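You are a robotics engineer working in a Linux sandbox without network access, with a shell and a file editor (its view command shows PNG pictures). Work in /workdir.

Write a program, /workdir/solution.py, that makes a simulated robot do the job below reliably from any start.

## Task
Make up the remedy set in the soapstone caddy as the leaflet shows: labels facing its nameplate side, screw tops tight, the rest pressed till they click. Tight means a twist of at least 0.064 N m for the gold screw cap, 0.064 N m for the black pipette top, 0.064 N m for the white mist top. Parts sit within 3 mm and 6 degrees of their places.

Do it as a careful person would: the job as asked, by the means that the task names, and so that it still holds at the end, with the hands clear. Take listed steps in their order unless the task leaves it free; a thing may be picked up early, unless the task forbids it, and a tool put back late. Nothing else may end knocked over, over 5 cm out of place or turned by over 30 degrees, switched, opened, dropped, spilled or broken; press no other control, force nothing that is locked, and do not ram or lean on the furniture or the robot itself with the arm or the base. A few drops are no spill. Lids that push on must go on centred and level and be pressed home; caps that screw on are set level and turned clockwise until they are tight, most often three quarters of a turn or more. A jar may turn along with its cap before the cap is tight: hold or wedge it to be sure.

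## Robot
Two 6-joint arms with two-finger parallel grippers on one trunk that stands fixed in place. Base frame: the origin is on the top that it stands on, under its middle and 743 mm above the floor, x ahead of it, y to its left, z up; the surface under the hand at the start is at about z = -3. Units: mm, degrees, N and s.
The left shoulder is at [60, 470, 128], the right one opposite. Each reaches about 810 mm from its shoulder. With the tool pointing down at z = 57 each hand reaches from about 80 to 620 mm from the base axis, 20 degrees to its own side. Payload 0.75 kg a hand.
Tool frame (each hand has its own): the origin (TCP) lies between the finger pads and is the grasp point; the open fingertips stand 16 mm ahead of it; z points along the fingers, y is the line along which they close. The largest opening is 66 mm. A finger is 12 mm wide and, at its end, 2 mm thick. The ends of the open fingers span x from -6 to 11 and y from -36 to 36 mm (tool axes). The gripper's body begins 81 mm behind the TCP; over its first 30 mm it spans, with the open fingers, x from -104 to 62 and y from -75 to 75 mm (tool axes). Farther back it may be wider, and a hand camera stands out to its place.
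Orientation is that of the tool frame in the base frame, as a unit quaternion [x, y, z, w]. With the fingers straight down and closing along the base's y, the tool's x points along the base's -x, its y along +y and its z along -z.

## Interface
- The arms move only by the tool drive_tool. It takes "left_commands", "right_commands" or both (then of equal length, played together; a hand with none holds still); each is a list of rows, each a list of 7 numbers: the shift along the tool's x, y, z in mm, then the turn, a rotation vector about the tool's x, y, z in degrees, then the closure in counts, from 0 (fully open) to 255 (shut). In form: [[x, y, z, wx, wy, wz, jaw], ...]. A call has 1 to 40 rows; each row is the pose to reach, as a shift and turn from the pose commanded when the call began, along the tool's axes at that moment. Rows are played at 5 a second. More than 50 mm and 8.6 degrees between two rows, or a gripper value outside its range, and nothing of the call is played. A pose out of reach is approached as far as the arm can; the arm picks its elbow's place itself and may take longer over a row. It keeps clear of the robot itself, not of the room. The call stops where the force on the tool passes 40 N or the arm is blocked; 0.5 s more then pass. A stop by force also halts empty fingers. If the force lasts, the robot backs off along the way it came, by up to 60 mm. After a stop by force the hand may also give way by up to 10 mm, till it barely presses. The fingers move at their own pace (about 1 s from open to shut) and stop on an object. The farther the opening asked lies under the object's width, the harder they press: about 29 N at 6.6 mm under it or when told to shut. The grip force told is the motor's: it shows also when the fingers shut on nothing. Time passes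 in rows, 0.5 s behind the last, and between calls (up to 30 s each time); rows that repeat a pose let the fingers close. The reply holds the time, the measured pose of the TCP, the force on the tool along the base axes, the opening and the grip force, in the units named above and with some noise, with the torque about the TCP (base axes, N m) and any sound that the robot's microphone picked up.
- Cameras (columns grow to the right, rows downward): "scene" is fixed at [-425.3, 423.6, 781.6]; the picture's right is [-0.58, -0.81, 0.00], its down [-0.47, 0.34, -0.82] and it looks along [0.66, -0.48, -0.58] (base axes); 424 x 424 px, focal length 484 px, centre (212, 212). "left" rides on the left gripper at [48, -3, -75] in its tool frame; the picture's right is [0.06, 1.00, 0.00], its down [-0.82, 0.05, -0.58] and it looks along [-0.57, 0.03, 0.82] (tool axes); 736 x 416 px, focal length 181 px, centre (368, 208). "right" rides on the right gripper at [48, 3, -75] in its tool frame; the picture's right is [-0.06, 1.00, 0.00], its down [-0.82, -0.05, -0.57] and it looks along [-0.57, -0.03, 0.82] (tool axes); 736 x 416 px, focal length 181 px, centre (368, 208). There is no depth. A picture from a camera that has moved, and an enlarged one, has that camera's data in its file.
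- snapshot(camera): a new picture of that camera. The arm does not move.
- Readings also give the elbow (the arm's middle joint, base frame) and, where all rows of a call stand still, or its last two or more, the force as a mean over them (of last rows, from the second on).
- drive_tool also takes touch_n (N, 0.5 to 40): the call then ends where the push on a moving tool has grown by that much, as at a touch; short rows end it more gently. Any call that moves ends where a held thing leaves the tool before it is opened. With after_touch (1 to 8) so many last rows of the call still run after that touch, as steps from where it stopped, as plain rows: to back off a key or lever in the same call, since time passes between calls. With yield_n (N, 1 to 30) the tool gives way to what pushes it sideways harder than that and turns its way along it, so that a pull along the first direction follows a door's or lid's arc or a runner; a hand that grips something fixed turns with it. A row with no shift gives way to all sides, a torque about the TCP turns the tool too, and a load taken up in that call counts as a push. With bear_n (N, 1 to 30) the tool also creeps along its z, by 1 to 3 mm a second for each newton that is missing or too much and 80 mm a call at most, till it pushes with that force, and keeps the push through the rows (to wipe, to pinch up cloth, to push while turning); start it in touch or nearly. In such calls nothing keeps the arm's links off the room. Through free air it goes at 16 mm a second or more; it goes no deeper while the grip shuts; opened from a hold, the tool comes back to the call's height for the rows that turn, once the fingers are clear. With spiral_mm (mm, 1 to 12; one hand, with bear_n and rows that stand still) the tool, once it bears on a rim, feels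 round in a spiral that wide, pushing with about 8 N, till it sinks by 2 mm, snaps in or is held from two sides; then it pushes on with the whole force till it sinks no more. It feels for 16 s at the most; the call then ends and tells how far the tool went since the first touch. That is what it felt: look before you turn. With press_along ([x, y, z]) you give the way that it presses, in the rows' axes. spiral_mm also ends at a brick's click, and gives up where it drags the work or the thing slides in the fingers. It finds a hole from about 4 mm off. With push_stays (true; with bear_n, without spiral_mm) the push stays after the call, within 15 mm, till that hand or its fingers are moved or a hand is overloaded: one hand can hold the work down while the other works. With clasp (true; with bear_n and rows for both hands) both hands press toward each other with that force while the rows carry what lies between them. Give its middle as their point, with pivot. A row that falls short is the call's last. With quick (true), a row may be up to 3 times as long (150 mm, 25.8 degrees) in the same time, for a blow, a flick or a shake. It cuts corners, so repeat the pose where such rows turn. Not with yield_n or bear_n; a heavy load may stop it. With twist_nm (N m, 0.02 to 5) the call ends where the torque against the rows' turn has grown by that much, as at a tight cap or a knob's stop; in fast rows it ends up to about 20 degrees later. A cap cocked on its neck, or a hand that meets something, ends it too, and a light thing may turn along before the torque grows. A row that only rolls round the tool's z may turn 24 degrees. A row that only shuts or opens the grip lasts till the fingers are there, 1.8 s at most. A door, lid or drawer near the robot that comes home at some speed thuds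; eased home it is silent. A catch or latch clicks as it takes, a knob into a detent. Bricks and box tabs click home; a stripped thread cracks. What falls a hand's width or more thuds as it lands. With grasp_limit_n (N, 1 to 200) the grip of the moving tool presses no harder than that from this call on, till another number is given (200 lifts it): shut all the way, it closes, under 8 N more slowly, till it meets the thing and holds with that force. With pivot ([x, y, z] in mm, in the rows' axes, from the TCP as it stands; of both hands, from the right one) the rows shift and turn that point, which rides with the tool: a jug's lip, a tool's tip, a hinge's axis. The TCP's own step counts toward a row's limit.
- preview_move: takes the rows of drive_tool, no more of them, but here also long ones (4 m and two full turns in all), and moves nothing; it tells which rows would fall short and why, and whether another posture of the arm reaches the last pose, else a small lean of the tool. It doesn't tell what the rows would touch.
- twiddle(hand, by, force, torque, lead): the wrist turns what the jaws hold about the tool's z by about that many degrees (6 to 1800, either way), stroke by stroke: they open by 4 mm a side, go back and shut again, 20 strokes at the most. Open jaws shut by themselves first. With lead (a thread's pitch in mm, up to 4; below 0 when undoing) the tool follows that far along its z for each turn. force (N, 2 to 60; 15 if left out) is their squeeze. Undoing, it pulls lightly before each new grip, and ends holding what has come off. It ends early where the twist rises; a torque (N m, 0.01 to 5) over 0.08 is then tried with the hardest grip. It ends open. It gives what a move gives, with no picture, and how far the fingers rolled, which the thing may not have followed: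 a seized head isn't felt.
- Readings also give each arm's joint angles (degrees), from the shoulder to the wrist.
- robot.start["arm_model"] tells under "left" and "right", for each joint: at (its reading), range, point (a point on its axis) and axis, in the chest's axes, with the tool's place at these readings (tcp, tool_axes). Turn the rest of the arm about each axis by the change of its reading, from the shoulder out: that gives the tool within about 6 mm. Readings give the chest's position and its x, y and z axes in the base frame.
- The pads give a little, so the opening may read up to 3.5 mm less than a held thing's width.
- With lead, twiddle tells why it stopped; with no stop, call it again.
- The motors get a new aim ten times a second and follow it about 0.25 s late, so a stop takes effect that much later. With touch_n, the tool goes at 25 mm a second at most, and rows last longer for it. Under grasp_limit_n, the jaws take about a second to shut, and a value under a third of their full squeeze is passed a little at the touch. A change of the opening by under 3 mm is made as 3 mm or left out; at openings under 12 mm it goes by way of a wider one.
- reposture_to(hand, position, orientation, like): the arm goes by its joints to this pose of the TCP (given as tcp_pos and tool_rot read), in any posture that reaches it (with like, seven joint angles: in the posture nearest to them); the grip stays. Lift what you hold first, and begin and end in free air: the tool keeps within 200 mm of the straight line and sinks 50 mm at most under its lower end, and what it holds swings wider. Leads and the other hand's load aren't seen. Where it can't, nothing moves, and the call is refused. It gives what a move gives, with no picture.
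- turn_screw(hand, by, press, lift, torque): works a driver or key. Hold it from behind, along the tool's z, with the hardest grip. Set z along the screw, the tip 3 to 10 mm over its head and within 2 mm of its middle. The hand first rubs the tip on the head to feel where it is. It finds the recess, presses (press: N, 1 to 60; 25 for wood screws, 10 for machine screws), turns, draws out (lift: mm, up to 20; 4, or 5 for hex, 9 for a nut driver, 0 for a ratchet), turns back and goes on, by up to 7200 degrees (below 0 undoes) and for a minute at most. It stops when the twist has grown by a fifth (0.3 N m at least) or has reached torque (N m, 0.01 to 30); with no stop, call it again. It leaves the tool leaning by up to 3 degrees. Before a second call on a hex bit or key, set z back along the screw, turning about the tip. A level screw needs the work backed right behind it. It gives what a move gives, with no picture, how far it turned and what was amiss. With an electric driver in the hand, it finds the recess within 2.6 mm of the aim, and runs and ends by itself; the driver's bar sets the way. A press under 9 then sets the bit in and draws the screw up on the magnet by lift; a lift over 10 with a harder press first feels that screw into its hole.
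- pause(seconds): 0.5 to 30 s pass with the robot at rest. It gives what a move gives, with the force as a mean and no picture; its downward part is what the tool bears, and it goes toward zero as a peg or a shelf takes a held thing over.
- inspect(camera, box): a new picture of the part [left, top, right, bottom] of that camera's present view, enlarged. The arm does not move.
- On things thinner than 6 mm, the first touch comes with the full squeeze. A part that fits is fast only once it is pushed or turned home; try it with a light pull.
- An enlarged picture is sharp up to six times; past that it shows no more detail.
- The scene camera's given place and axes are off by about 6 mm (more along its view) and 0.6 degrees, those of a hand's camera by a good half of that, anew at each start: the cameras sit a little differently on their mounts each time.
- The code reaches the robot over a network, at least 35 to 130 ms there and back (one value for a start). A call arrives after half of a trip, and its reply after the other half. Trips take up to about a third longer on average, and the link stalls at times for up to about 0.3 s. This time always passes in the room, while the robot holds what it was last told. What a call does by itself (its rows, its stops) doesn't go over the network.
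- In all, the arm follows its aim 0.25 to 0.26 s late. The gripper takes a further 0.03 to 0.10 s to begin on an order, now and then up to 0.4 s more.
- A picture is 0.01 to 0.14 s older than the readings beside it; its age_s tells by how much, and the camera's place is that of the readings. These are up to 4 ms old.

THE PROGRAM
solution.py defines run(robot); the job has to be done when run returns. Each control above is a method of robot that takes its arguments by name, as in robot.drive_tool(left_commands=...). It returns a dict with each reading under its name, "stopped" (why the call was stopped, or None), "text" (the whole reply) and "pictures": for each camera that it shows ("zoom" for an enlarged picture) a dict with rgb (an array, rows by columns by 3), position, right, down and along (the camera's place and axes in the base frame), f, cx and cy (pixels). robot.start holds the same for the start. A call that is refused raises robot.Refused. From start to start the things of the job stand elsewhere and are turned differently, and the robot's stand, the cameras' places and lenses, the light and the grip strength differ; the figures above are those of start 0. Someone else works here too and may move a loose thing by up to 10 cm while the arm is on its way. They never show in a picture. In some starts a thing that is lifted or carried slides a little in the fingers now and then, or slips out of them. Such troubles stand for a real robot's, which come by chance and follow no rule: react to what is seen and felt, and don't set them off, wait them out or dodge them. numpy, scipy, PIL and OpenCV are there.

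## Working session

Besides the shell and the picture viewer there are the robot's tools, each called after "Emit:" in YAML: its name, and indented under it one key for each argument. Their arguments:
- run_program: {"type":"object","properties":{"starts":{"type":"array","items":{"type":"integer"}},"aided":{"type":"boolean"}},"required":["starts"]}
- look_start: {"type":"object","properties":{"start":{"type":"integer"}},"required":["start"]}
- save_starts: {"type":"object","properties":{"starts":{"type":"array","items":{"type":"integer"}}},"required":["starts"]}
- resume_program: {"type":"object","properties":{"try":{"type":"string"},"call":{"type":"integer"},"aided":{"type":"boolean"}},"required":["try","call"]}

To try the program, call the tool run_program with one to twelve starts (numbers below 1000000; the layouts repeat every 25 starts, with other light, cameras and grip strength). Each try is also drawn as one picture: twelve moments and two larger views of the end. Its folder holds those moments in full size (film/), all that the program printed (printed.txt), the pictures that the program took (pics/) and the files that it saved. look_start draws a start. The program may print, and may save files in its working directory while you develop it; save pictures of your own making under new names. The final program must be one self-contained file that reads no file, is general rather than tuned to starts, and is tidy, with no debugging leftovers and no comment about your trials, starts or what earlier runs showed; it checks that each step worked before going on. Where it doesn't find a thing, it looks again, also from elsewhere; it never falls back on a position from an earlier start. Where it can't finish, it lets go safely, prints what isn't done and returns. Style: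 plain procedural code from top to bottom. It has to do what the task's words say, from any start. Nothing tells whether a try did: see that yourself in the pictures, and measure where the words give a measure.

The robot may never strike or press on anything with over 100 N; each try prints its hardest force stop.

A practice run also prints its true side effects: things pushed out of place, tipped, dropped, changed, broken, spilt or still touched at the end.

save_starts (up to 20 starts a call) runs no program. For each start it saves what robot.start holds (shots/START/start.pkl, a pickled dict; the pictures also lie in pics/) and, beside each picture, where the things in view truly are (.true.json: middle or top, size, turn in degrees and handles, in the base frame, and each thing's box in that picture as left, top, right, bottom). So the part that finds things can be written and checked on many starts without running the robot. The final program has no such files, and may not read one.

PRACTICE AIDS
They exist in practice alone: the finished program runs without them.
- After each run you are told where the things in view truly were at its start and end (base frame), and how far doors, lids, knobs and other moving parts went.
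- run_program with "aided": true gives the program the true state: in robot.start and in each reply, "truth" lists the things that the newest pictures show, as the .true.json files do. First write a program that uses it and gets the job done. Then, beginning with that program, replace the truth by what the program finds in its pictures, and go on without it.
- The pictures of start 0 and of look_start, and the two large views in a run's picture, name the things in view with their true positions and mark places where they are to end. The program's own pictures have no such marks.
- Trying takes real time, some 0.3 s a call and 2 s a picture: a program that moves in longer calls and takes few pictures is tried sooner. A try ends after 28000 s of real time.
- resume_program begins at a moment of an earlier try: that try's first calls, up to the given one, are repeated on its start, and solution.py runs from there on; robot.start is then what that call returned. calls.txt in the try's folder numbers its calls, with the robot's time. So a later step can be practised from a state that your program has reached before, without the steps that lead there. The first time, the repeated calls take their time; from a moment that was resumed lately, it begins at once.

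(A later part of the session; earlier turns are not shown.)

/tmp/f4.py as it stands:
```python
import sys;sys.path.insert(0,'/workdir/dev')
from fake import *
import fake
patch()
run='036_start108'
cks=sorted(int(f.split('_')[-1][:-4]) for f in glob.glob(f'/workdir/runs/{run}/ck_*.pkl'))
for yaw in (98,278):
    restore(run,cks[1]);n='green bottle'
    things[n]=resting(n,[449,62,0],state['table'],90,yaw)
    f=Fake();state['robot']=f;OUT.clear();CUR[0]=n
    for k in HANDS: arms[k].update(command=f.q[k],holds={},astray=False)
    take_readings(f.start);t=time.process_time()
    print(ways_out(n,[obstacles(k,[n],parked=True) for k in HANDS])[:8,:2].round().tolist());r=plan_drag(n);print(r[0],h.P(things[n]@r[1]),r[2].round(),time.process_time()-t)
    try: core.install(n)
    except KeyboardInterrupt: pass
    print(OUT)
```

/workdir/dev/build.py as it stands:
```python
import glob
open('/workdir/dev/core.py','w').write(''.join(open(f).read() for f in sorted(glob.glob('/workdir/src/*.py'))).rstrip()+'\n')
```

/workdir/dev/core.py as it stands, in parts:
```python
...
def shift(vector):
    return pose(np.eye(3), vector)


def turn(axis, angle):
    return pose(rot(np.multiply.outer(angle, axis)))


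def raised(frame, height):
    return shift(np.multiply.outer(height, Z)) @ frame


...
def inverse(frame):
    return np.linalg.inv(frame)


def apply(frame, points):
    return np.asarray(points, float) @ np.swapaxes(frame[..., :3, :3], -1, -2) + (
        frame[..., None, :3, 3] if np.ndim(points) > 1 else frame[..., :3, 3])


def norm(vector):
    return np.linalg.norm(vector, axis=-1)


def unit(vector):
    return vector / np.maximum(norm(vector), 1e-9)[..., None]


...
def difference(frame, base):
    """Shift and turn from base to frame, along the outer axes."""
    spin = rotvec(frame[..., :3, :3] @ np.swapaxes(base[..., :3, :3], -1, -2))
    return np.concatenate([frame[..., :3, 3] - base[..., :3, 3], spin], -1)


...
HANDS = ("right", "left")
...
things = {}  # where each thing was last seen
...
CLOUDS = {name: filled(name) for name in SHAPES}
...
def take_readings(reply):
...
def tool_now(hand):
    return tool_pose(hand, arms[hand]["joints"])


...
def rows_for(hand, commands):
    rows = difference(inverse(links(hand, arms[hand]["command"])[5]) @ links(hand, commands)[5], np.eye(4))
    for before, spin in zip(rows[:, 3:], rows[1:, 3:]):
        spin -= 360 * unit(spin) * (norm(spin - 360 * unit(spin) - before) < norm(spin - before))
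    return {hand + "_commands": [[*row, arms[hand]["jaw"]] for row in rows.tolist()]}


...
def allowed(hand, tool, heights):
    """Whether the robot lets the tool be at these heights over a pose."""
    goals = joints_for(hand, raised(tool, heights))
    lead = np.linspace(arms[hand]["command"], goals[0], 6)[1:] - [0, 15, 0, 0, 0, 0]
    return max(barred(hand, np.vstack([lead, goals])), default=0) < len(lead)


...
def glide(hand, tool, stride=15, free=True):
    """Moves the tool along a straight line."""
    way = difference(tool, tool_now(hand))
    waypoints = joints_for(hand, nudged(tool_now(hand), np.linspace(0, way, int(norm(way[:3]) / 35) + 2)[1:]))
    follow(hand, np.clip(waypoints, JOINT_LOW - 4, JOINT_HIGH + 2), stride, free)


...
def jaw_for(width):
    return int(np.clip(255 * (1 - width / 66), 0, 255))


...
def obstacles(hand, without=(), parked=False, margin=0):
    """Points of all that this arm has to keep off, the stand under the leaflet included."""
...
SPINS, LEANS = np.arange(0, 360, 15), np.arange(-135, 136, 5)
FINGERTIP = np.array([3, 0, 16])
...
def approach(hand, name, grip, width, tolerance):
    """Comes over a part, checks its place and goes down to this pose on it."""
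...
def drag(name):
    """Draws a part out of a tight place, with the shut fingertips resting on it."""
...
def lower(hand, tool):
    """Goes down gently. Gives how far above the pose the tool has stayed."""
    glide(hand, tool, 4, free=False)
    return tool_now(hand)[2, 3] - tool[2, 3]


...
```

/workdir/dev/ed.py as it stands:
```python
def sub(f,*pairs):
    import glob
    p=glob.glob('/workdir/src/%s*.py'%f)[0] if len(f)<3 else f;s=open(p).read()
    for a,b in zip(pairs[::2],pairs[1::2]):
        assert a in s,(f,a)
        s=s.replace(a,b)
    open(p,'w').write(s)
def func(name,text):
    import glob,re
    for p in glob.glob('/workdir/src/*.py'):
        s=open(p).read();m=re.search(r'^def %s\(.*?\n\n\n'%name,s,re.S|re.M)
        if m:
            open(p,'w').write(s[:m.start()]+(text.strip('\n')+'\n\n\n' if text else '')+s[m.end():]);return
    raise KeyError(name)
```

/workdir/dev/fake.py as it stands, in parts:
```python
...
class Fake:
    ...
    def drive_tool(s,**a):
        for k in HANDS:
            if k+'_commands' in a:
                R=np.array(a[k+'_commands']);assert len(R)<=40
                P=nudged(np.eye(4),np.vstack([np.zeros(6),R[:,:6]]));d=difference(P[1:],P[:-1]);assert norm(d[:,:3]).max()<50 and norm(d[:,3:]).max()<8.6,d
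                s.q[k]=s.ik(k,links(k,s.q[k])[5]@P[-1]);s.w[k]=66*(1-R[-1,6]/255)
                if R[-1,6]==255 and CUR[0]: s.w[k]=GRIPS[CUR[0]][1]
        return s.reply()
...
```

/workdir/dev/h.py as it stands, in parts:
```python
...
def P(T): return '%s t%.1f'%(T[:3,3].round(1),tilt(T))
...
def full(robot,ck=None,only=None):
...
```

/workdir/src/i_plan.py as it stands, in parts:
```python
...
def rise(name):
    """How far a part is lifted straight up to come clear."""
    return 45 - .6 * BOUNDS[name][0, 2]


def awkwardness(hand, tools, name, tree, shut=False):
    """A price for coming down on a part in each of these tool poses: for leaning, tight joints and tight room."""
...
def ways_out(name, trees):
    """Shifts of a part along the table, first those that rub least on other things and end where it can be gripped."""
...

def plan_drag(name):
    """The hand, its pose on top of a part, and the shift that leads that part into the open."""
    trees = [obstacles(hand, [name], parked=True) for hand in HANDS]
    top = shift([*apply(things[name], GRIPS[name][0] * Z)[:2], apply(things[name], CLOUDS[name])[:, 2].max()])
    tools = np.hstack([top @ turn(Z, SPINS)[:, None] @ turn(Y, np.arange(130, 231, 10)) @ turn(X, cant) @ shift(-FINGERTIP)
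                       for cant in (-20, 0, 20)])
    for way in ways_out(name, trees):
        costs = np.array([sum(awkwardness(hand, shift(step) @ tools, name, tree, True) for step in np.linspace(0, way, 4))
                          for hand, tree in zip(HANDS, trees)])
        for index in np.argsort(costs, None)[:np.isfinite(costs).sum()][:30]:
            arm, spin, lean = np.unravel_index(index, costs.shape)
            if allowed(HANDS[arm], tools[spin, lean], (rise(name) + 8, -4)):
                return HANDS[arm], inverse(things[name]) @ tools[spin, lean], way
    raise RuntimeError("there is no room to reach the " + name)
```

```bash
cd /workdir; grep -v "  find\|  pv\|not allowed\|fit " runs/042_start308/log.txt | cut -c1-150 | tail -24; cd dev; python3 - <<'E'
from ed import *
func('plan_drag','''
def plan_shove(name):
    """The hand, its pose and its stroke that bring a part into the open: from behind it where there is room, else from its top."""
    trees = [obstacles(hand, [name], parked=True) for hand in HANDS]
    whole = [obstacles(hand, parked=True) for hand in HANDS]
    cloud, ways = apply(things[name], CLOUDS[name]), ways_out(name, trees)
    middle, low, high = cloud.mean(0), cloud[:, 2].min(), cloud[:, 2].max()
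    strokes = []
    for way in ways:
        behind = unit(way) * (((cloud - middle) @ unit(way)).min() - 9)
        strokes.append(([*middle[:2], min(low + 8, high - 6)] + behind, way + 6 * unit(way), whole))
    strokes += [([*middle[:2], high - 3], 30 * unit(way), trees) for way in ways]
    leans = np.hstack([turn(Z, SPINS)[:, None] @ turn(Y, np.arange(130, 231, 10)) @ turn(X, cant) for cant in (-20, 0, 20)])
    for start, stroke, at_start in strokes:
        tools = shift(start) @ leans @ shift(-FINGERTIP)
        costs = np.array([awkwardness(hand, tools, name, first, True)
                          + sum(awkwardness(hand, shift(stroke * k / 3) @ tools, name, later, True) for k in (1, 2, 3))
                          for hand, first, later in zip(HANDS, at_start, trees)])
        for index in np.argsort(costs, None)[:np.isfinite(costs).sum()][:30]:
            arm, spin, lean = np.unravel_index(index, costs.shape)
            if allowed(HANDS[arm], tools[spin, lean], (rise(name) + 8, -4)):
                return HANDS[arm], inverse(things[name]) @ tools[spin, lean], stroke
    raise RuntimeError("there is no room to reach the " + name)
''')
func('drag','''
def shove(name):
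    """Slides a part out of a tight place with the shut fingertips."""
    hand, grip, stroke = plan_shove(name)
    approach(hand, name, inverse(things[name]) @ raised(things[name] @ grip, 5), 0, .8)
    tool = things[name] @ grip
    lower(hand, tool)
    for step in np.linspace(0, stroke, int(norm(stroke) / 12) + 1)[1:]:
        glide(hand, shift(step) @ tool, 3, free=False)
        if norm(difference(tool_now(hand), shift(step) @ tool)[:2]) > 8:
            break
    things[name] = shift(.8 * step) @ things[name]
    glide(hand, shift(rise(name) * Z - 5 * unit(stroke)) @ tool_now(hand))
''')
sub('l_','drag(name)','shove(name)')
sub('/workdir/dev/h.py',"plan_drag","plan_shove")
E
python3 build.py; sed -i 's/plan_drag/plan_shove/' /tmp/f4.py; python3 /tmp/f4.py
```

```text
463 PRINT With the green bottle: no grip brings the green bottle to its place
486   refine ['green bottle'] 0.62 [246.4 -14.3   5.7] t89.2 true ([250.0, -16.0, 6.0], 0.0, 90)
494 plan green bottle right stage [239.   6.   7.] leans 1.0 1.0
506   settle [-0.19  0.16  0.2 ] [-0.3 -0.1  0. ]
507   jaw 0 29.2 26.5 [241.8 -13.5  12.4] t179.2
511   lower [-1.6 -1.1 -1.6 -0.   0.1  0.1] [1.0, 5.8, 4.9]
512   lower [-0.2  0.3  0.4  0.2 -0.2  0.1] [-4.0, -12.3, 0.4]
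513   lower [-0.2 -1.  -2.1 -0.1  0.1 -0. ] [0.6, 1.3, 4.9]
514   lower [ 0.8  0.  -0.7 -0.1 -0.1 -0. ] [-4.1, -17.3, 0.8]
515   lower [-0.1 -0.7 -1.8 -0.   0.1 -0.1] [1.3, 5.4, 5.3]
516   lower [ 0.7  0.7  1.6  0.4 -0.1 -0.1] [2.3, 4.5, 5.1]
517   lower [-0.6 -1.3  1.   0.1 -0.1 -0.1] [-4.1, -15.0, 3.6]
518   jaw 44 44.4 0.0 [210.2  32.   10.1] t179.1
529   refine ['green bottle'] 0.64 [214.4  26.8   6.6] t90.3 true ([217.0, 27.0, 6.0], -45.0, 90)
530 plan green bottle left direct [367. -12.   2.] leans 45.0 45.0
538   settle [ 0.68  0.38 -0.79] [ 0.3  0.3 -0. ]
539   jaw 0 29.2 26.0 [207.3  33.5  12.3] t135.5
546   hold green bottle 0.55 [ 2.5 -0.3  1.8 -0.   4.3  0.1]
550   settle [ 0.3   0.07 -0.32] [-0.2 -0.2 -0.2]
551   lower [ 0.4  0.3 -0.4 -0.  -0.2  0.2] [1.6, -0.4, 3.7]
552   lower [ 0.2 -0.3  2.3 -0.2 -0.2  0.1] [1.4, 0.5, 5.6]
553   jaw 44 44.4 0.1 [368.1  -6.9  47.2] t138.4
564 SEAT green bottle -0.2 [ 0.7 -0.5 -0.2 -0.4 -0.3  0.3] true (array([-35.2,   1.1,  27. ]), 0.0, 0)
564 INSTALLED green bottle True cpu 172
[[-30.0, 52.0], [-42.0, 42.0], [-21.0, 21.0], [-0.0, -90.0], [-15.0, 26.0], [-23.0, 87.0], [-16.0, 58.0], [-23.0, -87.0]]
left [442.8 105.8  15.1] t170.0 [ -0. -96.   0.] 7.437938338
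['DRAG', 'DRAG', 'r~0/0', 'l55/34']
[[-30.0, 52.0], [-23.0, -87.0], [-21.0, 21.0], [-16.0, 58.0], [-0.0, -90.0], [-15.0, 26.0], [-23.0, 87.0], [-16.0, -58.0]]
left [454.6  18.2  15.1] t170.0 [-17.  64.   0.] 7.808363728
['DRAG', 'DRAG', 'l~4/4', 'l54/34']
```

Emit:
resume_program:
  try: "040_start308"
  call: 200
  aided: true

```text
start 308: the program ran to its end; ended at 688 s after 264 calls; force stops 0; side effects: none; picture: runs/043_start308/film.png
truly, at the start (base frame, mm): soapstone caddy middle [362.0, -47.0, 8.0], turned -103.0 degrees; blue square bottle middle [341.0, 303.0, 32.0], turned -73.0 degrees; green square bottle middle [345.0, 148.0, 32.0], turned -14.0 degrees; red square bottle middle [433.0, 325.0, 6.0], turned 108.0 degrees; open balm tin middle [284.0, 213.0, 11.0], turned -73.0 degrees; roller ball insert middle [324.0, -416.0, 6.0], turned 117.0 degrees; gold screw cap middle [470.0, -194.0, 3.0], turned -115.0 degrees; black pipette top middle [209.0, -115.0, 7.0], turned 175.0 degrees; white mist top middle [420.0, -315.0, 50.0], turned -75.0 degrees; red dust cap middle [197.0, -276.0, 4.0], turned 137.0 degrees; orange tin lid middle [402.0, -431.0, 5.0], turned -25.0 degrees; leaflet middle [569.0, -29.0, 123.0], turned -84.0 degrees; bottle board middle [323.0, 224.0, -5.0], turned -73.0 degrees; cap holder middle [379.0, -326.0, 22.0], turned -75.0 degrees; purple cloth middle [515.0, 384.0, 8.0], its own corners [[541.0, 427.0, -7.0], [594.0, 310.0, -9.0], [492.0, 404.0, 34.0], [463.0, 479.0, -9.0]], 27% lying open
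truly, at the end (base frame, mm): soapstone caddy middle [362.0, -47.0, 8.0], turned -103.0 degrees; blue square bottle middle [384.0, 46.0, 35.0], turned -102.0 degrees; green square bottle middle [371.0, -12.0, 35.0], turned -103.0 degrees; red square bottle middle [433.0, 325.0, 6.0], turned 108.0 degrees; open balm tin middle [284.0, 213.0, 11.0], turned -73.0 degrees; roller ball insert middle [324.0, -416.0, 6.0], turned 117.0 degrees; gold screw cap middle [470.0, -193.0, 3.0], turned -115.0 degrees; black pipette top middle [209.0, -115.0, 7.0], turned 175.0 degrees; white mist top middle [420.0, -315.0, 50.0], turned -75.0 degrees; red dust cap middle [197.0, -276.0, 4.0], turned 137.0 degrees; orange tin lid middle [402.0, -431.0, 5.0], turned -25.0 degrees; yellow t-shirt middle [274.0, 497.0, 25.0], its own corners (two of the hem, then the upper outer ends) [[213.0, 487.0, -8.0], [270.0, 499.0, -8.0], [318.0, 408.0, -8.0], [222.0, 562.0, -8.0]], the middle of its top edge [358.0, 492.0, -8.0], 19% lying open; cap holder middle [379.0, -326.0, 22.0], turned -75.0 degrees; bottle board middle [323.0, 224.0, -5.0], turned -73.0 degrees; purple cloth middle [515.0, 384.0, 8.0], its own corners [[541.0, 427.0, -7.0], [594.0, 310.0, -9.0], [492.0, 404.0, 34.0], [463.0, 479.0, -9.0]], 27% lying open
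```

```bash
cd /workdir; grep -v "  find\|  pv\|not allowed\|fit \|settle\|lower" runs/043_start308/log.txt | cut -c1-150 | head -40
```

```text
74 CAL None
124 CHECKPOINT green bottle
134   refine ['green bottle'] 0.57 [445.5  62.6  12.3] t89.8 true ([449.0, 62.0, 11.0], -177.0, 90)
134 plan green bottle NONE
135 DRAG green bottle left [441.5 113.3  14.6] t160.0 [ -0. -96.   0.]
164   refine ['green bottle'] 0.58 [440.3 -30.4   6.5] t89.4 true ([444.0, -31.0, 6.0], 86.0, 90)
165 plan green bottle right stage [239. -39.   7.] leans 14.0 15.0
171   jaw 0 29.2 26.1 [440.  -42.7  11.9] t165.6
182   jaw 44 44.4 0.1 [205.9  -5.5  10. ] t165.2
191   refine ['green bottle'] 0.62 [214.7 -14.3   5.9] t90.2 true ([218.0, -16.0, 6.0], -45.0, 90)
201 plan green bottle right stage [125. -30.  -8.] leans 40.0 50.0
207   jaw 0 29.2 25.4 [210.5 -10.7   7.8] t139.3
219   jaw 44 44.4 0.0 [129.3 -28.4  30.3] t130.3
228   refine ['green bottle'] 0.64 [125.5 -28.3  23.6] t0.1 true ([129.0, -30.0, 24.0], 165.0, 0)
229 plan green bottle right direct [367. -12.   3.] leans 0.0 0.0
238   jaw 0 29.2 25.8 [128.7 -29.1  38.3] t179.5
245   hold green bottle 0.59 [ 0.1  0.1 -0.2  0.1 -0.2 -0. ]
250   jaw 44 44.0 0.0 [367.6  -8.5  47.2] t179.5
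259 SEAT green bottle -0.3 [ 0.9  0.3 -0.3 -0.2 -0.2  0.2] true (array([-36.1,   0.9,  27. ]), 0.0, 0)
259 INSTALLED green bottle True cpu 69
```

```bash
cd /workdir; cat >> dev/h.py <<'E'
def inject(robot,p=.65):
    rng=np.random.default_rng(int(abs(sum(robot.start['left_tcp_pos'])*10)));left={};oput,ocmd=core.put,core.command;cur=[None]
    def put(hand,name,*a):
        if name not in left: left[name]=int(rng.integers(3,42)) if rng.random()<p else 10**9
        cur[0]=name
        try: return oput(hand,name,*a)
        finally: cur[0]=None
    def cmd(hand,C):
        n=cur[0]
        if n and n in arms[hand]['holds']:
            if left[n]<len(C):
                k=min(left[n],36);left[n]=10**9;C=np.array(list(C[:k+3]));R=rows_for(hand,C)
                for r in R[hand+'_commands'][k:]: r[6]=jaw_for(GRIPS[n][1]+12)
                take_readings(state['robot'].drive_tool(**R));arms[hand]['command']=C[-1];take_readings(state['robot'].pause(seconds=1))
                raise RuntimeError('INJECTED drop at %s'%P(tool_now(hand)))
            left[n]-=len(C)
        return ocmd(hand,C)
    core.put,core.command=put,cmd
E
cat > solution.py <<'E'
import sys; sys.path.insert(0,'/workdir/dev')
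from h import *
def run(robot):
    inject(robot);full(robot)
E
cp solution.py /tmp/inj.py
```

```text
(no output)
```

Emit:
run_program:
  starts: [160,166,158,152,171,174]
  aided: true

```text
start 160: the program ran to its end; ended at 2127 s after 1505 calls; force stops 0; side effects: none; picture: runs/044_start160/film.png
truly, at the start (base frame, mm): soapstone caddy middle [301.0, -110.0, 10.0], turned -89.0 degrees; blue square bottle middle [348.0, 229.0, 35.0], turned -90.0 degrees; green square bottle middle [463.0, 112.0, 27.0], turned -160.0 degrees; red square bottle middle [431.0, -13.0, 27.0], turned 169.0 degrees; open balm tin middle [269.0, 158.0, 13.0], turned -90.0 degrees; roller ball insert middle [411.0, -270.0, 1.0], turned 24.0 degrees; gold screw cap middle [205.0, -144.0, 6.0], turned -65.0 degrees; black pipette top middle [427.0, -418.0, 6.0], turned 59.0 degrees; white mist top middle [355.0, -401.0, 52.0], turned -90.0 degrees; red dust cap middle [215.0, -251.0, 6.0], turned 133.0 degrees; orange tin lid middle [268.0, -571.0, -1.0], turned 88.0 degrees; cap holder middle [313.0, -402.0, 24.0], turned -90.0 degrees; bottle board middle [309.0, 158.0, -3.0], turned -90.0 degrees; leaflet middle [568.0, -150.0, 126.0], turned -90.0 degrees; purple cloth middle [533.0, 286.0, 11.0], its own corners [[563.0, 326.0, -4.0], [604.0, 203.0, -6.0], [522.0, 310.0, 34.0], [491.0, 385.0, -6.0]], 27% lying open
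truly, at the end (base frame, mm): soapstone caddy middle [301.0, -110.0, 10.0], turned -89.0 degrees; blue square bottle middle [300.0, -14.0, 38.0], turned -92.0 degrees; green square bottle middle [301.0, -74.0, 38.0], turned -92.0 degrees; red square bottle middle [302.0, -134.0, 38.0], turned -91.0 degrees; open balm tin middle [302.0, -202.0, 33.0], turned 17.0 degrees; roller ball insert middle [300.0, -14.0, 75.0], turned 29.0 degrees; gold screw cap middle [300.0, -14.0, 74.0], turned -3.0 degrees; black pipette top middle [301.0, -74.0, 57.0], turned 16.0 degrees; white mist top middle [302.0, -134.0, 54.0], turned 95.0 degrees; red dust cap middle [302.0, -134.0, 88.0], turned -99.0 degrees; orange tin lid middle [302.0, -202.0, 43.0], turned -117.0 degrees; yellow t-shirt middle [305.0, 424.0, 28.0], its own corners (two of the hem, then the upper outer ends) [[244.0, 421.0, -5.0], [301.0, 426.0, -5.0], [340.0, 331.0, -6.0], [261.0, 494.0, -6.0]], the middle of its top edge [388.0, 410.0, -5.0], 19% lying open; cap holder middle [313.0, -402.0, 24.0], turned -90.0 degrees; bottle board middle [309.0, 158.0, -3.0], turned -90.0 degrees; purple cloth middle [533.0, 286.0, 11.0], its own corners [[563.0, 326.0, -4.0], [604.0, 203.0, -6.0], [522.0, 310.0, 34.0], [491.0, 385.0, -6.0]], 27% lying open

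start 166: the program ran to its end; ended at 4165 s after 2961 calls; force stops 0; side effects: none; picture: runs/044_start166/film.png
truly, at the start (base frame, mm): soapstone caddy middle [304.0, -47.0, 9.0], turned -92.0 degrees; blue square bottle middle [339.0, 289.0, 34.0], turned -90.0 degrees; green square bottle middle [392.0, 368.0, 26.0], turned 110.0 degrees; red square bottle middle [425.0, 195.0, 7.0], turned -105.0 degrees; open balm tin middle [258.0, 220.0, 12.0], turned -90.0 degrees; roller ball insert middle [388.0, -209.0, 0.0], turned -83.0 degrees; gold screw cap middle [162.0, -92.0, 5.0], turned 142.0 degrees; black pipette top middle [292.0, -268.0, 13.0], turned 128.0 degrees; white mist top middle [338.0, -341.0, 51.0], turned -90.0 degrees; red dust cap middle [78.0, -137.0, 5.0], turned -77.0 degrees; orange tin lid middle [425.0, -463.0, -2.0], turned -9.0 degrees; leaflet middle [523.0, -85.0, 125.0], turned -91.0 degrees; cap holder middle [296.0, -341.0, 23.0], turned -90.0 degrees; bottle board middle [298.0, 219.0, -4.0], turned -90.0 degrees; purple cloth middle [525.0, 344.0, 10.0], its own corners [[554.0, 384.0, -5.0], [594.0, 261.0, -7.0], [513.0, 368.0, 33.0], [483.0, 444.0, -7.0]], 27% lying open
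truly, at the end (base frame, mm): soapstone caddy middle [304.0, -47.0, 9.0], turned -92.0 degrees; blue square bottle middle [308.0, 48.0, 37.0], turned -94.0 degrees; green square bottle middle [306.0, -12.0, 37.0], turned -94.0 degrees; red square bottle middle [304.0, -71.0, 37.0], turned 86.0 degrees; open balm tin middle [251.0, 33.0, 18.0], turned 11.0 degrees; roller ball insert middle [308.0, 48.0, 74.0], turned 165.0 degrees; gold screw cap middle [308.0, 48.0, 73.0], turned 16.0 degrees; black pipette top middle [306.0, -12.0, 56.0], turned -20.0 degrees; white mist top middle [304.0, -71.0, 53.0], turned -136.0 degrees; red dust cap middle [304.0, -71.0, 87.0], turned 43.0 degrees; orange tin lid middle [425.0, -463.0, -2.0], turned -9.0 degrees; yellow t-shirt middle [298.0, 485.0, 27.0], its own corners (two of the hem, then the upper outer ends) [[237.0, 482.0, -6.0], [294.0, 488.0, -6.0], [331.0, 391.0, -7.0], [255.0, 555.0, -7.0]], the middle of its top edge [381.0, 470.0, -6.0], 19% lying open; cap holder middle [296.0, -341.0, 23.0], turned -90.0 degrees; bottle board middle [298.0, 219.0, -4.0], turned -90.0 degrees; purple cloth middle [525.0, 344.0, 10.0], its own corners [[554.0, 384.0, -5.0], [594.0, 261.0, -7.0], [513.0, 368.0, 33.0], [483.0, 444.0, -7.0]], 27% lying open

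start 158: the program ran to its end; ended at 1801 s after 1348 calls; force stops 0; side effects: none; picture: runs/044_start158/film.png
truly, at the start (base frame, mm): soapstone caddy middle [362.0, -47.0, 8.0], turned -103.0 degrees; blue square bottle middle [341.0, 303.0, 32.0], turned -73.0 degrees; green square bottle middle [345.0, 148.0, 32.0], turned -14.0 degrees; red square bottle middle [433.0, 325.0, 6.0], turned 108.0 degrees; open balm tin middle [284.0, 213.0, 11.0], turned -73.0 degrees; roller ball insert middle [324.0, -416.0, 6.0], turned 117.0 degrees; gold screw cap middle [470.0, -194.0, 3.0], turned -115.0 degrees; black pipette top middle [209.0, -115.0, 7.0], turned 175.0 degrees; white mist top middle [420.0, -315.0, 50.0], turned -75.0 degrees; red dust cap middle [197.0, -276.0, 4.0], turned 137.0 degrees; orange tin lid middle [402.0, -431.0, 5.0], turned -25.0 degrees; leaflet middle [569.0, -29.0, 123.0], turned -84.0 degrees; bottle board middle [323.0, 224.0, -5.0], turned -73.0 degrees; cap holder middle [379.0, -326.0, 22.0], turned -75.0 degrees; purple cloth middle [515.0, 384.0, 8.0], its own corners [[541.0, 427.0, -7.0], [595.0, 310.0, -9.0], [492.0, 404.0, 34.0], [463.0, 479.0, -9.0]], 27% lying open
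truly, at the end (base frame, mm): soapstone caddy middle [362.0, -47.0, 8.0], turned -103.0 degrees; blue square bottle middle [384.0, 46.0, 35.0], turned -105.0 degrees; green square bottle middle [370.0, -12.0, 35.0], turned -105.0 degrees; red square bottle middle [357.0, -71.0, 35.0], turned -104.0 degrees; open balm tin middle [342.0, -138.0, 31.0], turned -99.0 degrees; gold screw cap middle [384.0, 46.0, 72.0], turned 19.0 degrees; black pipette top middle [370.0, -12.0, 54.0], turned -30.0 degrees; white mist top middle [357.0, -71.0, 52.0], turned -81.0 degrees; red dust cap middle [357.0, -71.0, 85.0], turned -57.0 degrees; orange tin lid middle [342.0, -138.0, 40.0], turned 37.0 degrees; yellow t-shirt middle [274.0, 497.0, 25.0], its own corners (two of the hem, then the upper outer ends) [[213.0, 487.0, -8.0], [270.0, 499.0, -8.0], [318.0, 408.0, -8.0], [222.0, 562.0, -8.0]], the middle of its top edge [358.0, 492.0, -8.0], 19% lying open; cap holder middle [379.0, -326.0, 22.0], turned -75.0 degrees; bottle board middle [323.0, 224.0, -5.0], turned -73.0 degrees; purple cloth middle [515.0, 384.0, 7.0], its own corners [[540.0, 427.0, -7.0], [594.0, 310.0, -9.0], [485.0, 406.0, 26.0], [463.0, 480.0, -9.0]], 28% lying open

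start 152: the program ran to its end; ended at 3831 s after 2483 calls; force stops 1, the hardest at 40 N; side effects: none; picture: runs/044_start152/film.png
truly, at the start (base frame, mm): soapstone caddy middle [299.0, -76.0, 12.0], turned -71.0 degrees; blue square bottle middle [350.0, 281.0, 36.0], turned -91.0 degrees; green square bottle middle [312.0, 127.0, 36.0], turned -105.0 degrees; red square bottle middle [269.0, 271.0, 36.0], turned 57.0 degrees; open balm tin middle [268.0, 213.0, 15.0], turned -91.0 degrees; roller ball insert middle [164.0, -346.0, 2.0], turned -104.0 degrees; gold screw cap middle [271.0, -262.0, 15.0], turned -161.0 degrees; black pipette top middle [244.0, -511.0, 11.0], turned -129.0 degrees; white mist top middle [313.0, -352.0, 54.0], turned -94.0 degrees; red dust cap middle [497.0, -345.0, 8.0], turned 61.0 degrees; orange tin lid middle [64.0, -172.0, 1.0], turned -31.0 degrees; cap holder middle [271.0, -349.0, 26.0], turned -94.0 degrees; leaflet middle [529.0, -45.0, 127.0], turned -97.0 degrees; bottle board middle [308.0, 212.0, -1.0], turned -91.0 degrees; purple cloth middle [540.0, 321.0, 13.0], its own corners [[572.0, 358.0, -3.0], [604.0, 234.0, -5.0], [530.0, 346.0, 35.0], [505.0, 423.0, -5.0]], 27% lying open
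truly, at the end (base frame, mm): soapstone caddy middle [305.0, -73.0, 12.0], turned -74.0 degrees; blue square bottle middle [280.0, 19.0, 39.0], turned -76.0 degrees; green square bottle middle [296.0, -38.0, 39.0], turned -75.0 degrees; red square bottle middle [312.0, -96.0, 39.0], turned -77.0 degrees; open balm tin middle [330.0, -162.0, 35.0], turned -93.0 degrees; roller ball insert middle [280.0, 19.0, 76.0], turned -125.0 degrees; gold screw cap middle [280.0, 19.0, 76.0], turned 44.0 degrees; black pipette top middle [296.0, -38.0, 58.0], turned -1.0 degrees; white mist top middle [312.0, -96.0, 55.0], turned -30.0 degrees; red dust cap middle [497.0, -345.0, 8.0], turned 61.0 degrees; orange tin lid middle [330.0, -162.0, 44.0], turned -151.0 degrees; yellow t-shirt middle [322.0, 475.0, 29.0], its own corners (two of the hem, then the upper outer ends) [[261.0, 476.0, -4.0], [319.0, 478.0, -4.0], [350.0, 380.0, -4.0], [283.0, 548.0, -4.0]], the middle of its top edge [404.0, 455.0, -4.0], 19% lying open; cap holder middle [271.0, -349.0, 26.0], turned -94.0 degrees; bottle board middle [309.0, 212.0, -1.0], turned -91.0 degrees; purple cloth middle [540.0, 321.0, 13.0], its own corners [[572.0, 358.0, -3.0], [604.0, 234.0, -5.0], [530.0, 346.0, 35.0], [505.0, 423.0, -5.0]], 27% lying open

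start 171: the program ran to its end; ended at 2152 s after 1630 calls; force stops 0; side effects: none; picture: runs/044_start171/film.png
truly, at the start (base frame, mm): soapstone caddy middle [380.0, -25.0, 17.0], turned -84.0 degrees; blue square bottle middle [355.0, 332.0, 42.0], turned -83.0 degrees; green square bottle middle [449.0, 293.0, 15.0], turned 168.0 degrees; red square bottle middle [376.0, 170.0, 42.0], turned -136.0 degrees; open balm tin middle [284.0, 252.0, 20.0], turned -83.0 degrees; roller ball insert middle [477.0, -209.0, 8.0], turned 170.0 degrees; gold screw cap middle [262.0, -64.0, 12.0], turned -50.0 degrees; black pipette top middle [286.0, -198.0, 13.0], turned 140.0 degrees; white mist top middle [435.0, -293.0, 59.0], turned -83.0 degrees; red dust cap middle [290.0, -377.0, 12.0], turned 99.0 degrees; orange tin lid middle [596.0, -323.0, 6.0], turned 67.0 degrees; bottle board middle [324.0, 257.0, 4.0], turned -83.0 degrees; cap holder middle [394.0, -298.0, 31.0], turned -83.0 degrees; leaflet middle [607.0, -29.0, 133.0], turned -84.0 degrees; purple cloth middle [532.0, 410.0, 18.0], its own corners [[557.0, 453.0, 2.0], [612.0, 336.0, 1.0], [518.0, 432.0, 40.0], [479.0, 504.0, 1.0]], 27% lying open; yellow t-shirt middle [290.0, 520.0, 35.0], its own corners (two of the hem, then the upper outer ends) [[229.0, 510.0, 2.0], [286.0, 523.0, 1.0], [335.0, 432.0, 1.0], [238.0, 585.0, 1.0]], the middle of its top edge [374.0, 517.0, 2.0], 19% lying open
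truly, at the end (base frame, mm): soapstone caddy middle [380.0, -25.0, 17.0], turned -84.0 degrees; blue square bottle middle [370.0, 71.0, 45.0], turned -86.0 degrees; green square bottle middle [377.0, 11.0, 45.0], turned -86.0 degrees; red square bottle middle [383.0, -49.0, 45.0], turned -86.0 degrees; open balm tin middle [389.0, -117.0, 40.0], turned 118.0 degrees; gold screw cap middle [370.0, 71.0, 81.0], turned 19.0 degrees; black pipette top middle [377.0, 11.0, 63.0], turned 14.0 degrees; white mist top middle [383.0, -49.0, 61.0], turned -162.0 degrees; red dust cap middle [383.0, -49.0, 94.0], turned 75.0 degrees; orange tin lid middle [389.0, -117.0, 49.0], turned 139.0 degrees; yellow t-shirt middle [290.0, 520.0, 35.0], its own corners (two of the hem, then the upper outer ends) [[229.0, 510.0, 2.0], [286.0, 523.0, 1.0], [335.0, 432.0, 1.0], [238.0, 585.0, 1.0]], the middle of its top edge [374.0, 517.0, 2.0], 19% lying open; bottle board middle [324.0, 257.0, 4.0], turned -83.0 degrees; cap holder middle [394.0, -298.0, 31.0], turned -83.0 degrees; purple cloth middle [532.0, 409.0, 18.0], its own corners [[557.0, 453.0, 2.0], [612.0, 336.0, 1.0], [516.0, 432.0, 40.0], [479.0, 504.0, 1.0]], 27% lying open; linen towel middle [-97.0, -614.0, 232.0], its own corners [[42.0, -583.0, 94.0], [-230.0, -621.0, 98.0], [-229.0, -644.0, 146.0], [43.0, -608.0, 149.0]], 7% lying open

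start 174: the program ran to its end; ended at 2778 s after 1899 calls; force stops 0; side effects: none; picture: runs/044_start174/film.png
truly, at the start (base frame, mm): soapstone caddy middle [300.0, -11.0, 14.0], turned -88.0 degrees; blue square bottle middle [321.0, 318.0, 39.0], turned -88.0 degrees; green square bottle middle [320.0, 188.0, 39.0], turned 7.0 degrees; red square bottle middle [388.0, 281.0, 33.0], turned -157.0 degrees; open balm tin middle [243.0, 245.0, 17.0], turned -88.0 degrees; roller ball insert middle [403.0, -240.0, 5.0], turned -1.0 degrees; gold screw cap middle [142.0, -193.0, 9.0], turned -31.0 degrees; black pipette top middle [293.0, -456.0, 10.0], turned 34.0 degrees; white mist top middle [348.0, -311.0, 56.0], turned -88.0 degrees; red dust cap middle [507.0, -244.0, 10.0], turned -103.0 degrees; orange tin lid middle [159.0, -61.0, 3.0], turned 24.0 degrees; leaflet middle [506.0, 11.0, 130.0], turned -88.0 degrees; cap holder middle [306.0, -313.0, 28.0], turned -88.0 degrees; bottle board middle [283.0, 247.0, 1.0], turned -88.0 degrees; purple cloth middle [504.0, 381.0, 15.0], its own corners [[532.0, 422.0, 0.0], [577.0, 301.0, -2.0], [491.0, 405.0, 38.0], [458.0, 479.0, -2.0]], 27% lying open
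truly, at the end (base frame, mm): soapstone caddy middle [300.0, -11.0, 14.0], turned -88.0 degrees; blue square bottle middle [297.0, 85.0, 42.0], turned -91.0 degrees; green square bottle middle [299.0, 26.0, 42.0], turned -88.0 degrees; red square bottle middle [301.0, -35.0, 42.0], turned -180.0 degrees; open balm tin middle [302.0, -103.0, 37.0], turned 30.0 degrees; roller ball insert middle [297.0, 85.0, 79.0], turned -171.0 degrees; gold screw cap middle [297.0, 85.0, 78.0], turned 93.0 degrees; black pipette top middle [299.0, 26.0, 61.0], turned -73.0 degrees; white mist top middle [301.0, -35.0, 58.0], turned -44.0 degrees; red dust cap middle [301.0, -35.0, 92.0], turned 138.0 degrees; orange tin lid middle [302.0, -103.0, 46.0], turned -7.0 degrees; yellow t-shirt middle [271.0, 512.0, 32.0], its own corners (two of the hem, then the upper outer ends) [[210.0, 507.0, -1.0], [268.0, 514.0, -1.0], [309.0, 420.0, -2.0], [225.0, 580.0, -2.0]], the middle of its top edge [355.0, 501.0, -1.0], 19% lying open; cap holder middle [306.0, -313.0, 28.0], turned -88.0 degrees; bottle board middle [285.0, 244.0, 1.0], turned -88.0 degrees; purple cloth middle [504.0, 381.0, 15.0], its own corners [[532.0, 422.0, 0.0], [577.0, 301.0, -2.0], [491.0, 405.0, 38.0], [458.0, 479.0, -2.0]], 27% lying open
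```

```bash
cd /workdir; cp -r src /tmp/src_044; for s in 160 166 158 152 171 174; do echo -n "$s: "; grep -h INJECTED runs/044_start$s/log.txt | sed 's/ PRINT With the / /; s/: INJ.*//' | tr '\n' ','; echo; done; for s in 166 174; do echo == $s; sed -n '/CHECKPOINT red/,/INSTALLED red/p' runs/044_start$s/log.txt | grep -v "  pv\|not allowed\|settle\|lower\|jaw\|sight_caddy" | cut -c1-135 | head -32; done
```

```text
160: 151 blue bottle,282 red bottle,385 tin,489 roller,698 gold cap,911 pipette,1310 dust cap,1415 lid,
166: 153 blue bottle,299 red bottle,433 tin,1398 gold cap,1612 pipette,1843 mist top,2854 dust cap,
158: 239 red bottle,347 tin,418 roller,576 gold cap,1168 dust cap,
152: 152 blue bottle,236 green bottle,406 red bottle,550 tin,649 roller,830 gold cap,1778 mist top,2374 lid,
171: 151 blue bottle,236 green bottle,371 red bottle,1419 dust cap,1548 lid,
174: 145 blue bottle,477 tin,549 roller,1050 mist top,1665 dust cap,
== 166
276 CHECKPOINT red bottle
286   refine ['red bottle'] 0.58 [428.  200.3   8.7] t90.1 true ([425.0, 195.0, 7.0], -105.0, 90)
287 plan red bottle left stage [224. -24.   8.] leans 0.0 0.0
291   fit approach 0.69 [ 0.   0.4 -0.5  0.   0.2  0.1]
299 PRINT With the red bottle: INJECTED drop at [424.1 200.9  87. ] t179.7
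315   fit find_caddy 0.64 [ 0.1  0.   0.1 -0.1 -0.2  0. ]
325   refine ['red bottle'] 0.38 [406.2 196.6   9. ] t88.5 true ([417.0, 186.0, 7.0], -114.0, 90)
333   refine ['red bottle'] 0.61 [420.5 190.6   8.9] t90.6 true ([417.0, 186.0, 7.0], -114.0, 90)
334 plan red bottle left stage [134.  66.   8.] leans 1.0 1.0
337   fit approach 0.61 [-0.3 -0.2 -0.7  0.1  0.1  0.6]
369   refine ['red bottle'] 0.64 [110.1  91.    6.3] t90.1 true ([106.0, 88.0, 7.0], 44.0, 90)
370 plan red bottle left direct [308. -68.   3.] leans 50.0 40.0
373   fit approach 0.67 [ 0.5 -1.1  0.1  0.1 -0.  -0.1]
384   hold red bottle 0.51 [ 0.1 -0.1  0.4 -0.2  0.7 -0.2]
412   fit height_over_seat 0.75 [ 0.5 -0.7  0.2  0.2  0.2  0. ]
412   fit height_over_seat 0.67 [-0.1 -0.8 -1.   0.2  0.1  0.1]
412   fit height_over_seat 0.65 [-0.5 -0.5 -1.6 -0.1 -0.1 -0.1]
412 SEAT red bottle -0.1 [-0.5 -0.5 -0.1 -0.1 -0.1 -0.1] true (array([25.1, -1.1, 28. ]), 0.0, 0)
412 INSTALLED red bottle True cpu 57
== 174
402 CHECKPOINT red bottle
410   refine ['red bottle'] 0.62 [393.5 281.5  32.9] t18.3 true ([389.0, 281.0, 33.0], -156.0, 18)
411 plan red bottle left direct [304. -35.   8.] leans 18.0 0.0
414   fit approach 0.63 [-0.  -0.3 -0.2  0.3 -0.2 -0.4]
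425   hold red bottle 0.55 [ 0.3 -0.1  0.3 -0.3 -0.5  0.1]
442   fit height_over_seat 0.71 [-0.2 -0.4  0.4  0.1 -0.1 -0.1]
442   fit height_over_seat 0.65 [ 0.  -0.5 -0.2 -0.1  0.2 -0.1]
442   fit height_over_seat 0.63 [ 0.6 -0.3 -1.5  0.3 -0.1 -0.9]
442 SEAT red bottle 0.0 [ 0.6 -0.3  0.   0.3 -0.1 -0.9] true (array([24. ,  0.2, 28. ]), 0.0, 0)
442 INSTALLED red bottle True cpu 90
```

```bash
cd /workdir; cat > dev/step.sh <<'E'
#!/bin/bash
sed -n "/CHECKPOINT $2/,/INSTALLED $2/p" /workdir/runs/$1/log.txt | grep -v "  pv\|not allowed\|settle\|lower\|jaw\|  fit \|bear" | sed 's/array//; s/  */ /g' | cut -c1-${4:-125} | head -${3:-30}
E
chmod +x dev/step.sh; for s in 174 166 152; do echo == $s; dev/step.sh 044_start$s mist 30; done
```

```text
== 174
1020 CHECKPOINT mist top
1030 refine ['mist top'] 0.64 [ 351. -311.4 55.8] t0.1 true ([348.0, -311.0, 56.0], -88.0, 0)
1031 plan mist top right direct [304. -36. 61.] leans 0.0 0.0
1046 hold mist top 0.53 [-0.1 0.3 -0.3 0. 0. -0. ]
1050 PRINT With the mist top: INJECTED drop at [307.1 -36.3 132.9] t179.8
1072 refine ['mist top'] 0.62 [305. -35.4 62. ] t0.1 true ([301.0, -35.0, 63.0], -132.0, 0)
1073 plan mist top right direct [305. -36. 61.] leans 0.0 0.0
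1086 hold mist top 0.51 [ 0. 0.3 -0.2 0.2 -0. -0. ]
1099 hold mist top 0.52 [-0. -0. 0. 0. 0. -0.]
1266 PRINT With the mist top: the mist top does not go into its place
1290 refine ['mist top'] 0.33 [312.8 -23.5 29.8] t89.3 true ([325.0, 3.0, 40.0], 148.0, 90)
1298 refine ['mist top'] 0.27 [293.3 -27.7 16.7] t109.7 true ([325.0, 3.0, 40.0], 148.0, 90)
1310 find mist top [331. 5.4 40.4] t88.2
1320 refine ['mist top'] 0.55 [328.9 3.6 40.5] t90.2 true ([325.0, 3.0, 40.0], 148.0, 90)
1320 plan mist top NONE
1321 DRAG mist top left [334.6 7.3 67.9] t180.0 [15. 26. 0.]
1338 refine ['mist top'] 0.11 [337.1 24.5 34.5] t83.2 true ([326.0, 4.0, 40.0], 147.0, 90)
1350 find mist top [331.7 6.6 39.8] t88.5
1358 refine ['mist top'] 0.46 [329.9 4.3 40.8] t90.1 true ([326.0, 4.0, 40.0], 147.0, 90)
1358 plan mist top NONE
1359 DRAG mist top left [335.7 7.9 68.2] t180.0 [15. 26. 0.]
1376 refine ['mist top'] 0.16 [327.1 42.9 17.7] t117.7 true ([327.0, 4.0, 40.0], 146.0, 90)
1388 find mist top [332.9 6.6 39.5] t87.5
1397 refine ['mist top'] 0.44 [330.5 4.2 40.7] t90.0 true ([327.0, 4.0, 40.0], 146.0, 90)
1405 refine ['mist top'] 0.49 [330.6 4.3 40.9] t90.0 true ([327.0, 4.0, 40.0], 146.0, 90)
1406 plan mist top left direct [305. -35. 62.] leans 42.0 50.0
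1423 hold mist top 0.55 [-0. -0.3 0.7 -0.2 0.3 -0.3]
1433 hold mist top 0.56 [-0.2 0.1 0.2 -0.1 -0.1 -0.1]
1522 SEAT mist top 4.1 [-0.1 0.2 4.1 0. -0. -4. ] true (([24. , 0.2, 48. ]), -145.0, 0)
1586 SCREW mist top False 55 6 4 0 6 7 4 6 5 5 2 7 6 med 0.06
== 166
1818 CHECKPOINT mist top
1826 refine ['mist top'] 0.62 [ 346.9 -336.6 51.1] t0.2 true ([338.0, -341.0, 51.0], -90.0, 0)
1827 plan mist top right direct [307. -68. 57.] leans 0.0 0.0
1841 hold mist top 0.50 [ 0.3 -0.3 -0.3 -0.1 -0. -0. ]
1843 PRINT With the mist top: INJECTED drop at [307.9 -64.2 140.5] t179.6
1865 refine ['mist top'] 0.62 [307.3 -67.6 57.6] t0.2 true ([302.0, -72.0, 58.0], -136.0, 0)
1866 plan mist top right direct [307. -68. 57.] leans 0.0 0.0
1880 hold mist top 0.56 [ 0.2 -0.3 -0.2 -0.3 0. 0. ]
1884 hold mist top 0.54 [ 0. 0. 0. -0.1 0. 0. ]
2064 PRINT With the mist top: the mist top does not go into its place
2088 refine ['mist top'] 0.26 [308. -30.7 15.3] t74.1 true ([233.0, -71.0, 7.0], 144.0, 90)
2096 refine ['mist top'] 0.54 [315.4 -73.4 8.7] t100.6 true ([233.0, -71.0, 7.0], 144.0, 90)
2096 plan mist top NONE
2096 PRINT With the mist top: there is no room to reach the mist top
2117 refine ['mist top'] 0.42 [320. -72. 9.3] t96.0 true ([233.0, -71.0, 7.0], 144.0, 90)
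2125 refine ['mist top'] 0.51 [313.9 -70.9 5.6] t88.7 true ([233.0, -71.0, 7.0], 144.0, 90)
2125 plan mist top NONE
2125 PRINT With the mist top: there is no room to reach the mist top
2146 refine ['mist top'] 0.00 [317.9 -70.5 6.5] t91.0 true ([233.0, -71.0, 7.0], 144.0, 90)
2158 find mist top [248.7 -53.1 6.8] t80.7
2166 refine ['mist top'] 0.18 [253.1 -49.8 6.9] t87.9 true ([233.0, -71.0, 7.0], 144.0, 90)
2219 find mist top [240.5 -65.3 9. ] t89.0
2227 refine ['mist top'] 0.30 [238.6 -66.9 7.1] t88.9 true ([233.0, -71.0, 7.0], 144.0, 90)
2235 refine ['mist top'] 0.44 [238.2 -67.1 6.9] t89.4 true ([233.0, -71.0, 7.0], 144.0, 90)
2236 plan mist top left stage [198. 17. 7.] leans 16.0 16.0
2257 PRINT With the mist top: the mist top is not rightly between the fingers
2281 refine ['mist top'] 0.30 [255. -56. 7.2] t86.9 true ([239.0, -79.0, 7.0], 150.0, 90)
2289 refine ['mist top'] 0.26 [255.8 -56.6 7.1] t86.5 true ([239.0, -79.0, 7.0], 150.0, 90)
2301 find mist top [246.1 -73.2 5.6] t84.1
2310 refine ['mist top'] 0.31 [243.6 -75.5 6.2] t88.3 true ([239.0, -79.0, 7.0], 150.0, 90)
== 152
1759 CHECKPOINT mist top
1767 refine ['mist top'] 0.60 [ 310.2 -352.2 53. ] t0.3 true ([313.0, -352.0, 54.0], -94.0, 0)
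1768 plan mist top right direct [308. -96. 58.] leans 0.0 0.0
1777 reply drive_tool {'heard': 'thud'}
1778 PRINT With the mist top: INJECTED drop at [303.6 -70.1 158.8] t179.7
1799 refine ['mist top'] 0.19 [ 314.8 -104.7 17. ] t124.3 true ([188.0, -177.0, 14.0], 131.0, 109)
1811 find mist top [ 187.5 -178. 13.8] t108.9
1819 refine ['mist top'] 0.62 [ 184.6 -178.6 13.8] t109.0 true ([188.0, -177.0, 14.0], 131.0, 109)
1820 plan mist top right stage [108. -77. 8.] leans 4.0 15.0
1850 refine ['mist top'] 0.60 [110. -74.3 8. ] t89.8 true ([114.0, -73.0, 8.0], -45.0, 90)
1851 plan mist top right direct [309. -97. 59.] leans 45.0 45.0
1864 hold mist top 0.57 [ 0.1 0.1 -0.2 -0.1 -0.1 -0.1]
1881 hold mist top 0.57 [ 0. 0. -0.1 0. -0. 0. ]
1900 SEAT mist top 4.3 [-0.2 0.3 4.3 -0.1 -0. 2.7] true (([24. , 0.4, 48. ]), -134.0, 0)
1963 SCREW mist top False 54 10 10 6 9 3 4 6 10 1 1 13 8 med 0.06
1971 SEAT mist top 1.5 [-0.5 -0. 1.5 -0.1 0.1 -1. ] true (([24. , 0.4, 45. ]), -98.0, 0)
2018 SCREW mist top True 92 4 4 10 7 8 9 13 14 15 15 24 45 med 0.07
2026 SEAT mist top -0.4 [-0.5 0.1 -0.4 0.3 -0.2 0.1] true (([24. , 0.4, 43. ]), 44.0, 0)
2026 INSTALLED mist top True cpu 321
```

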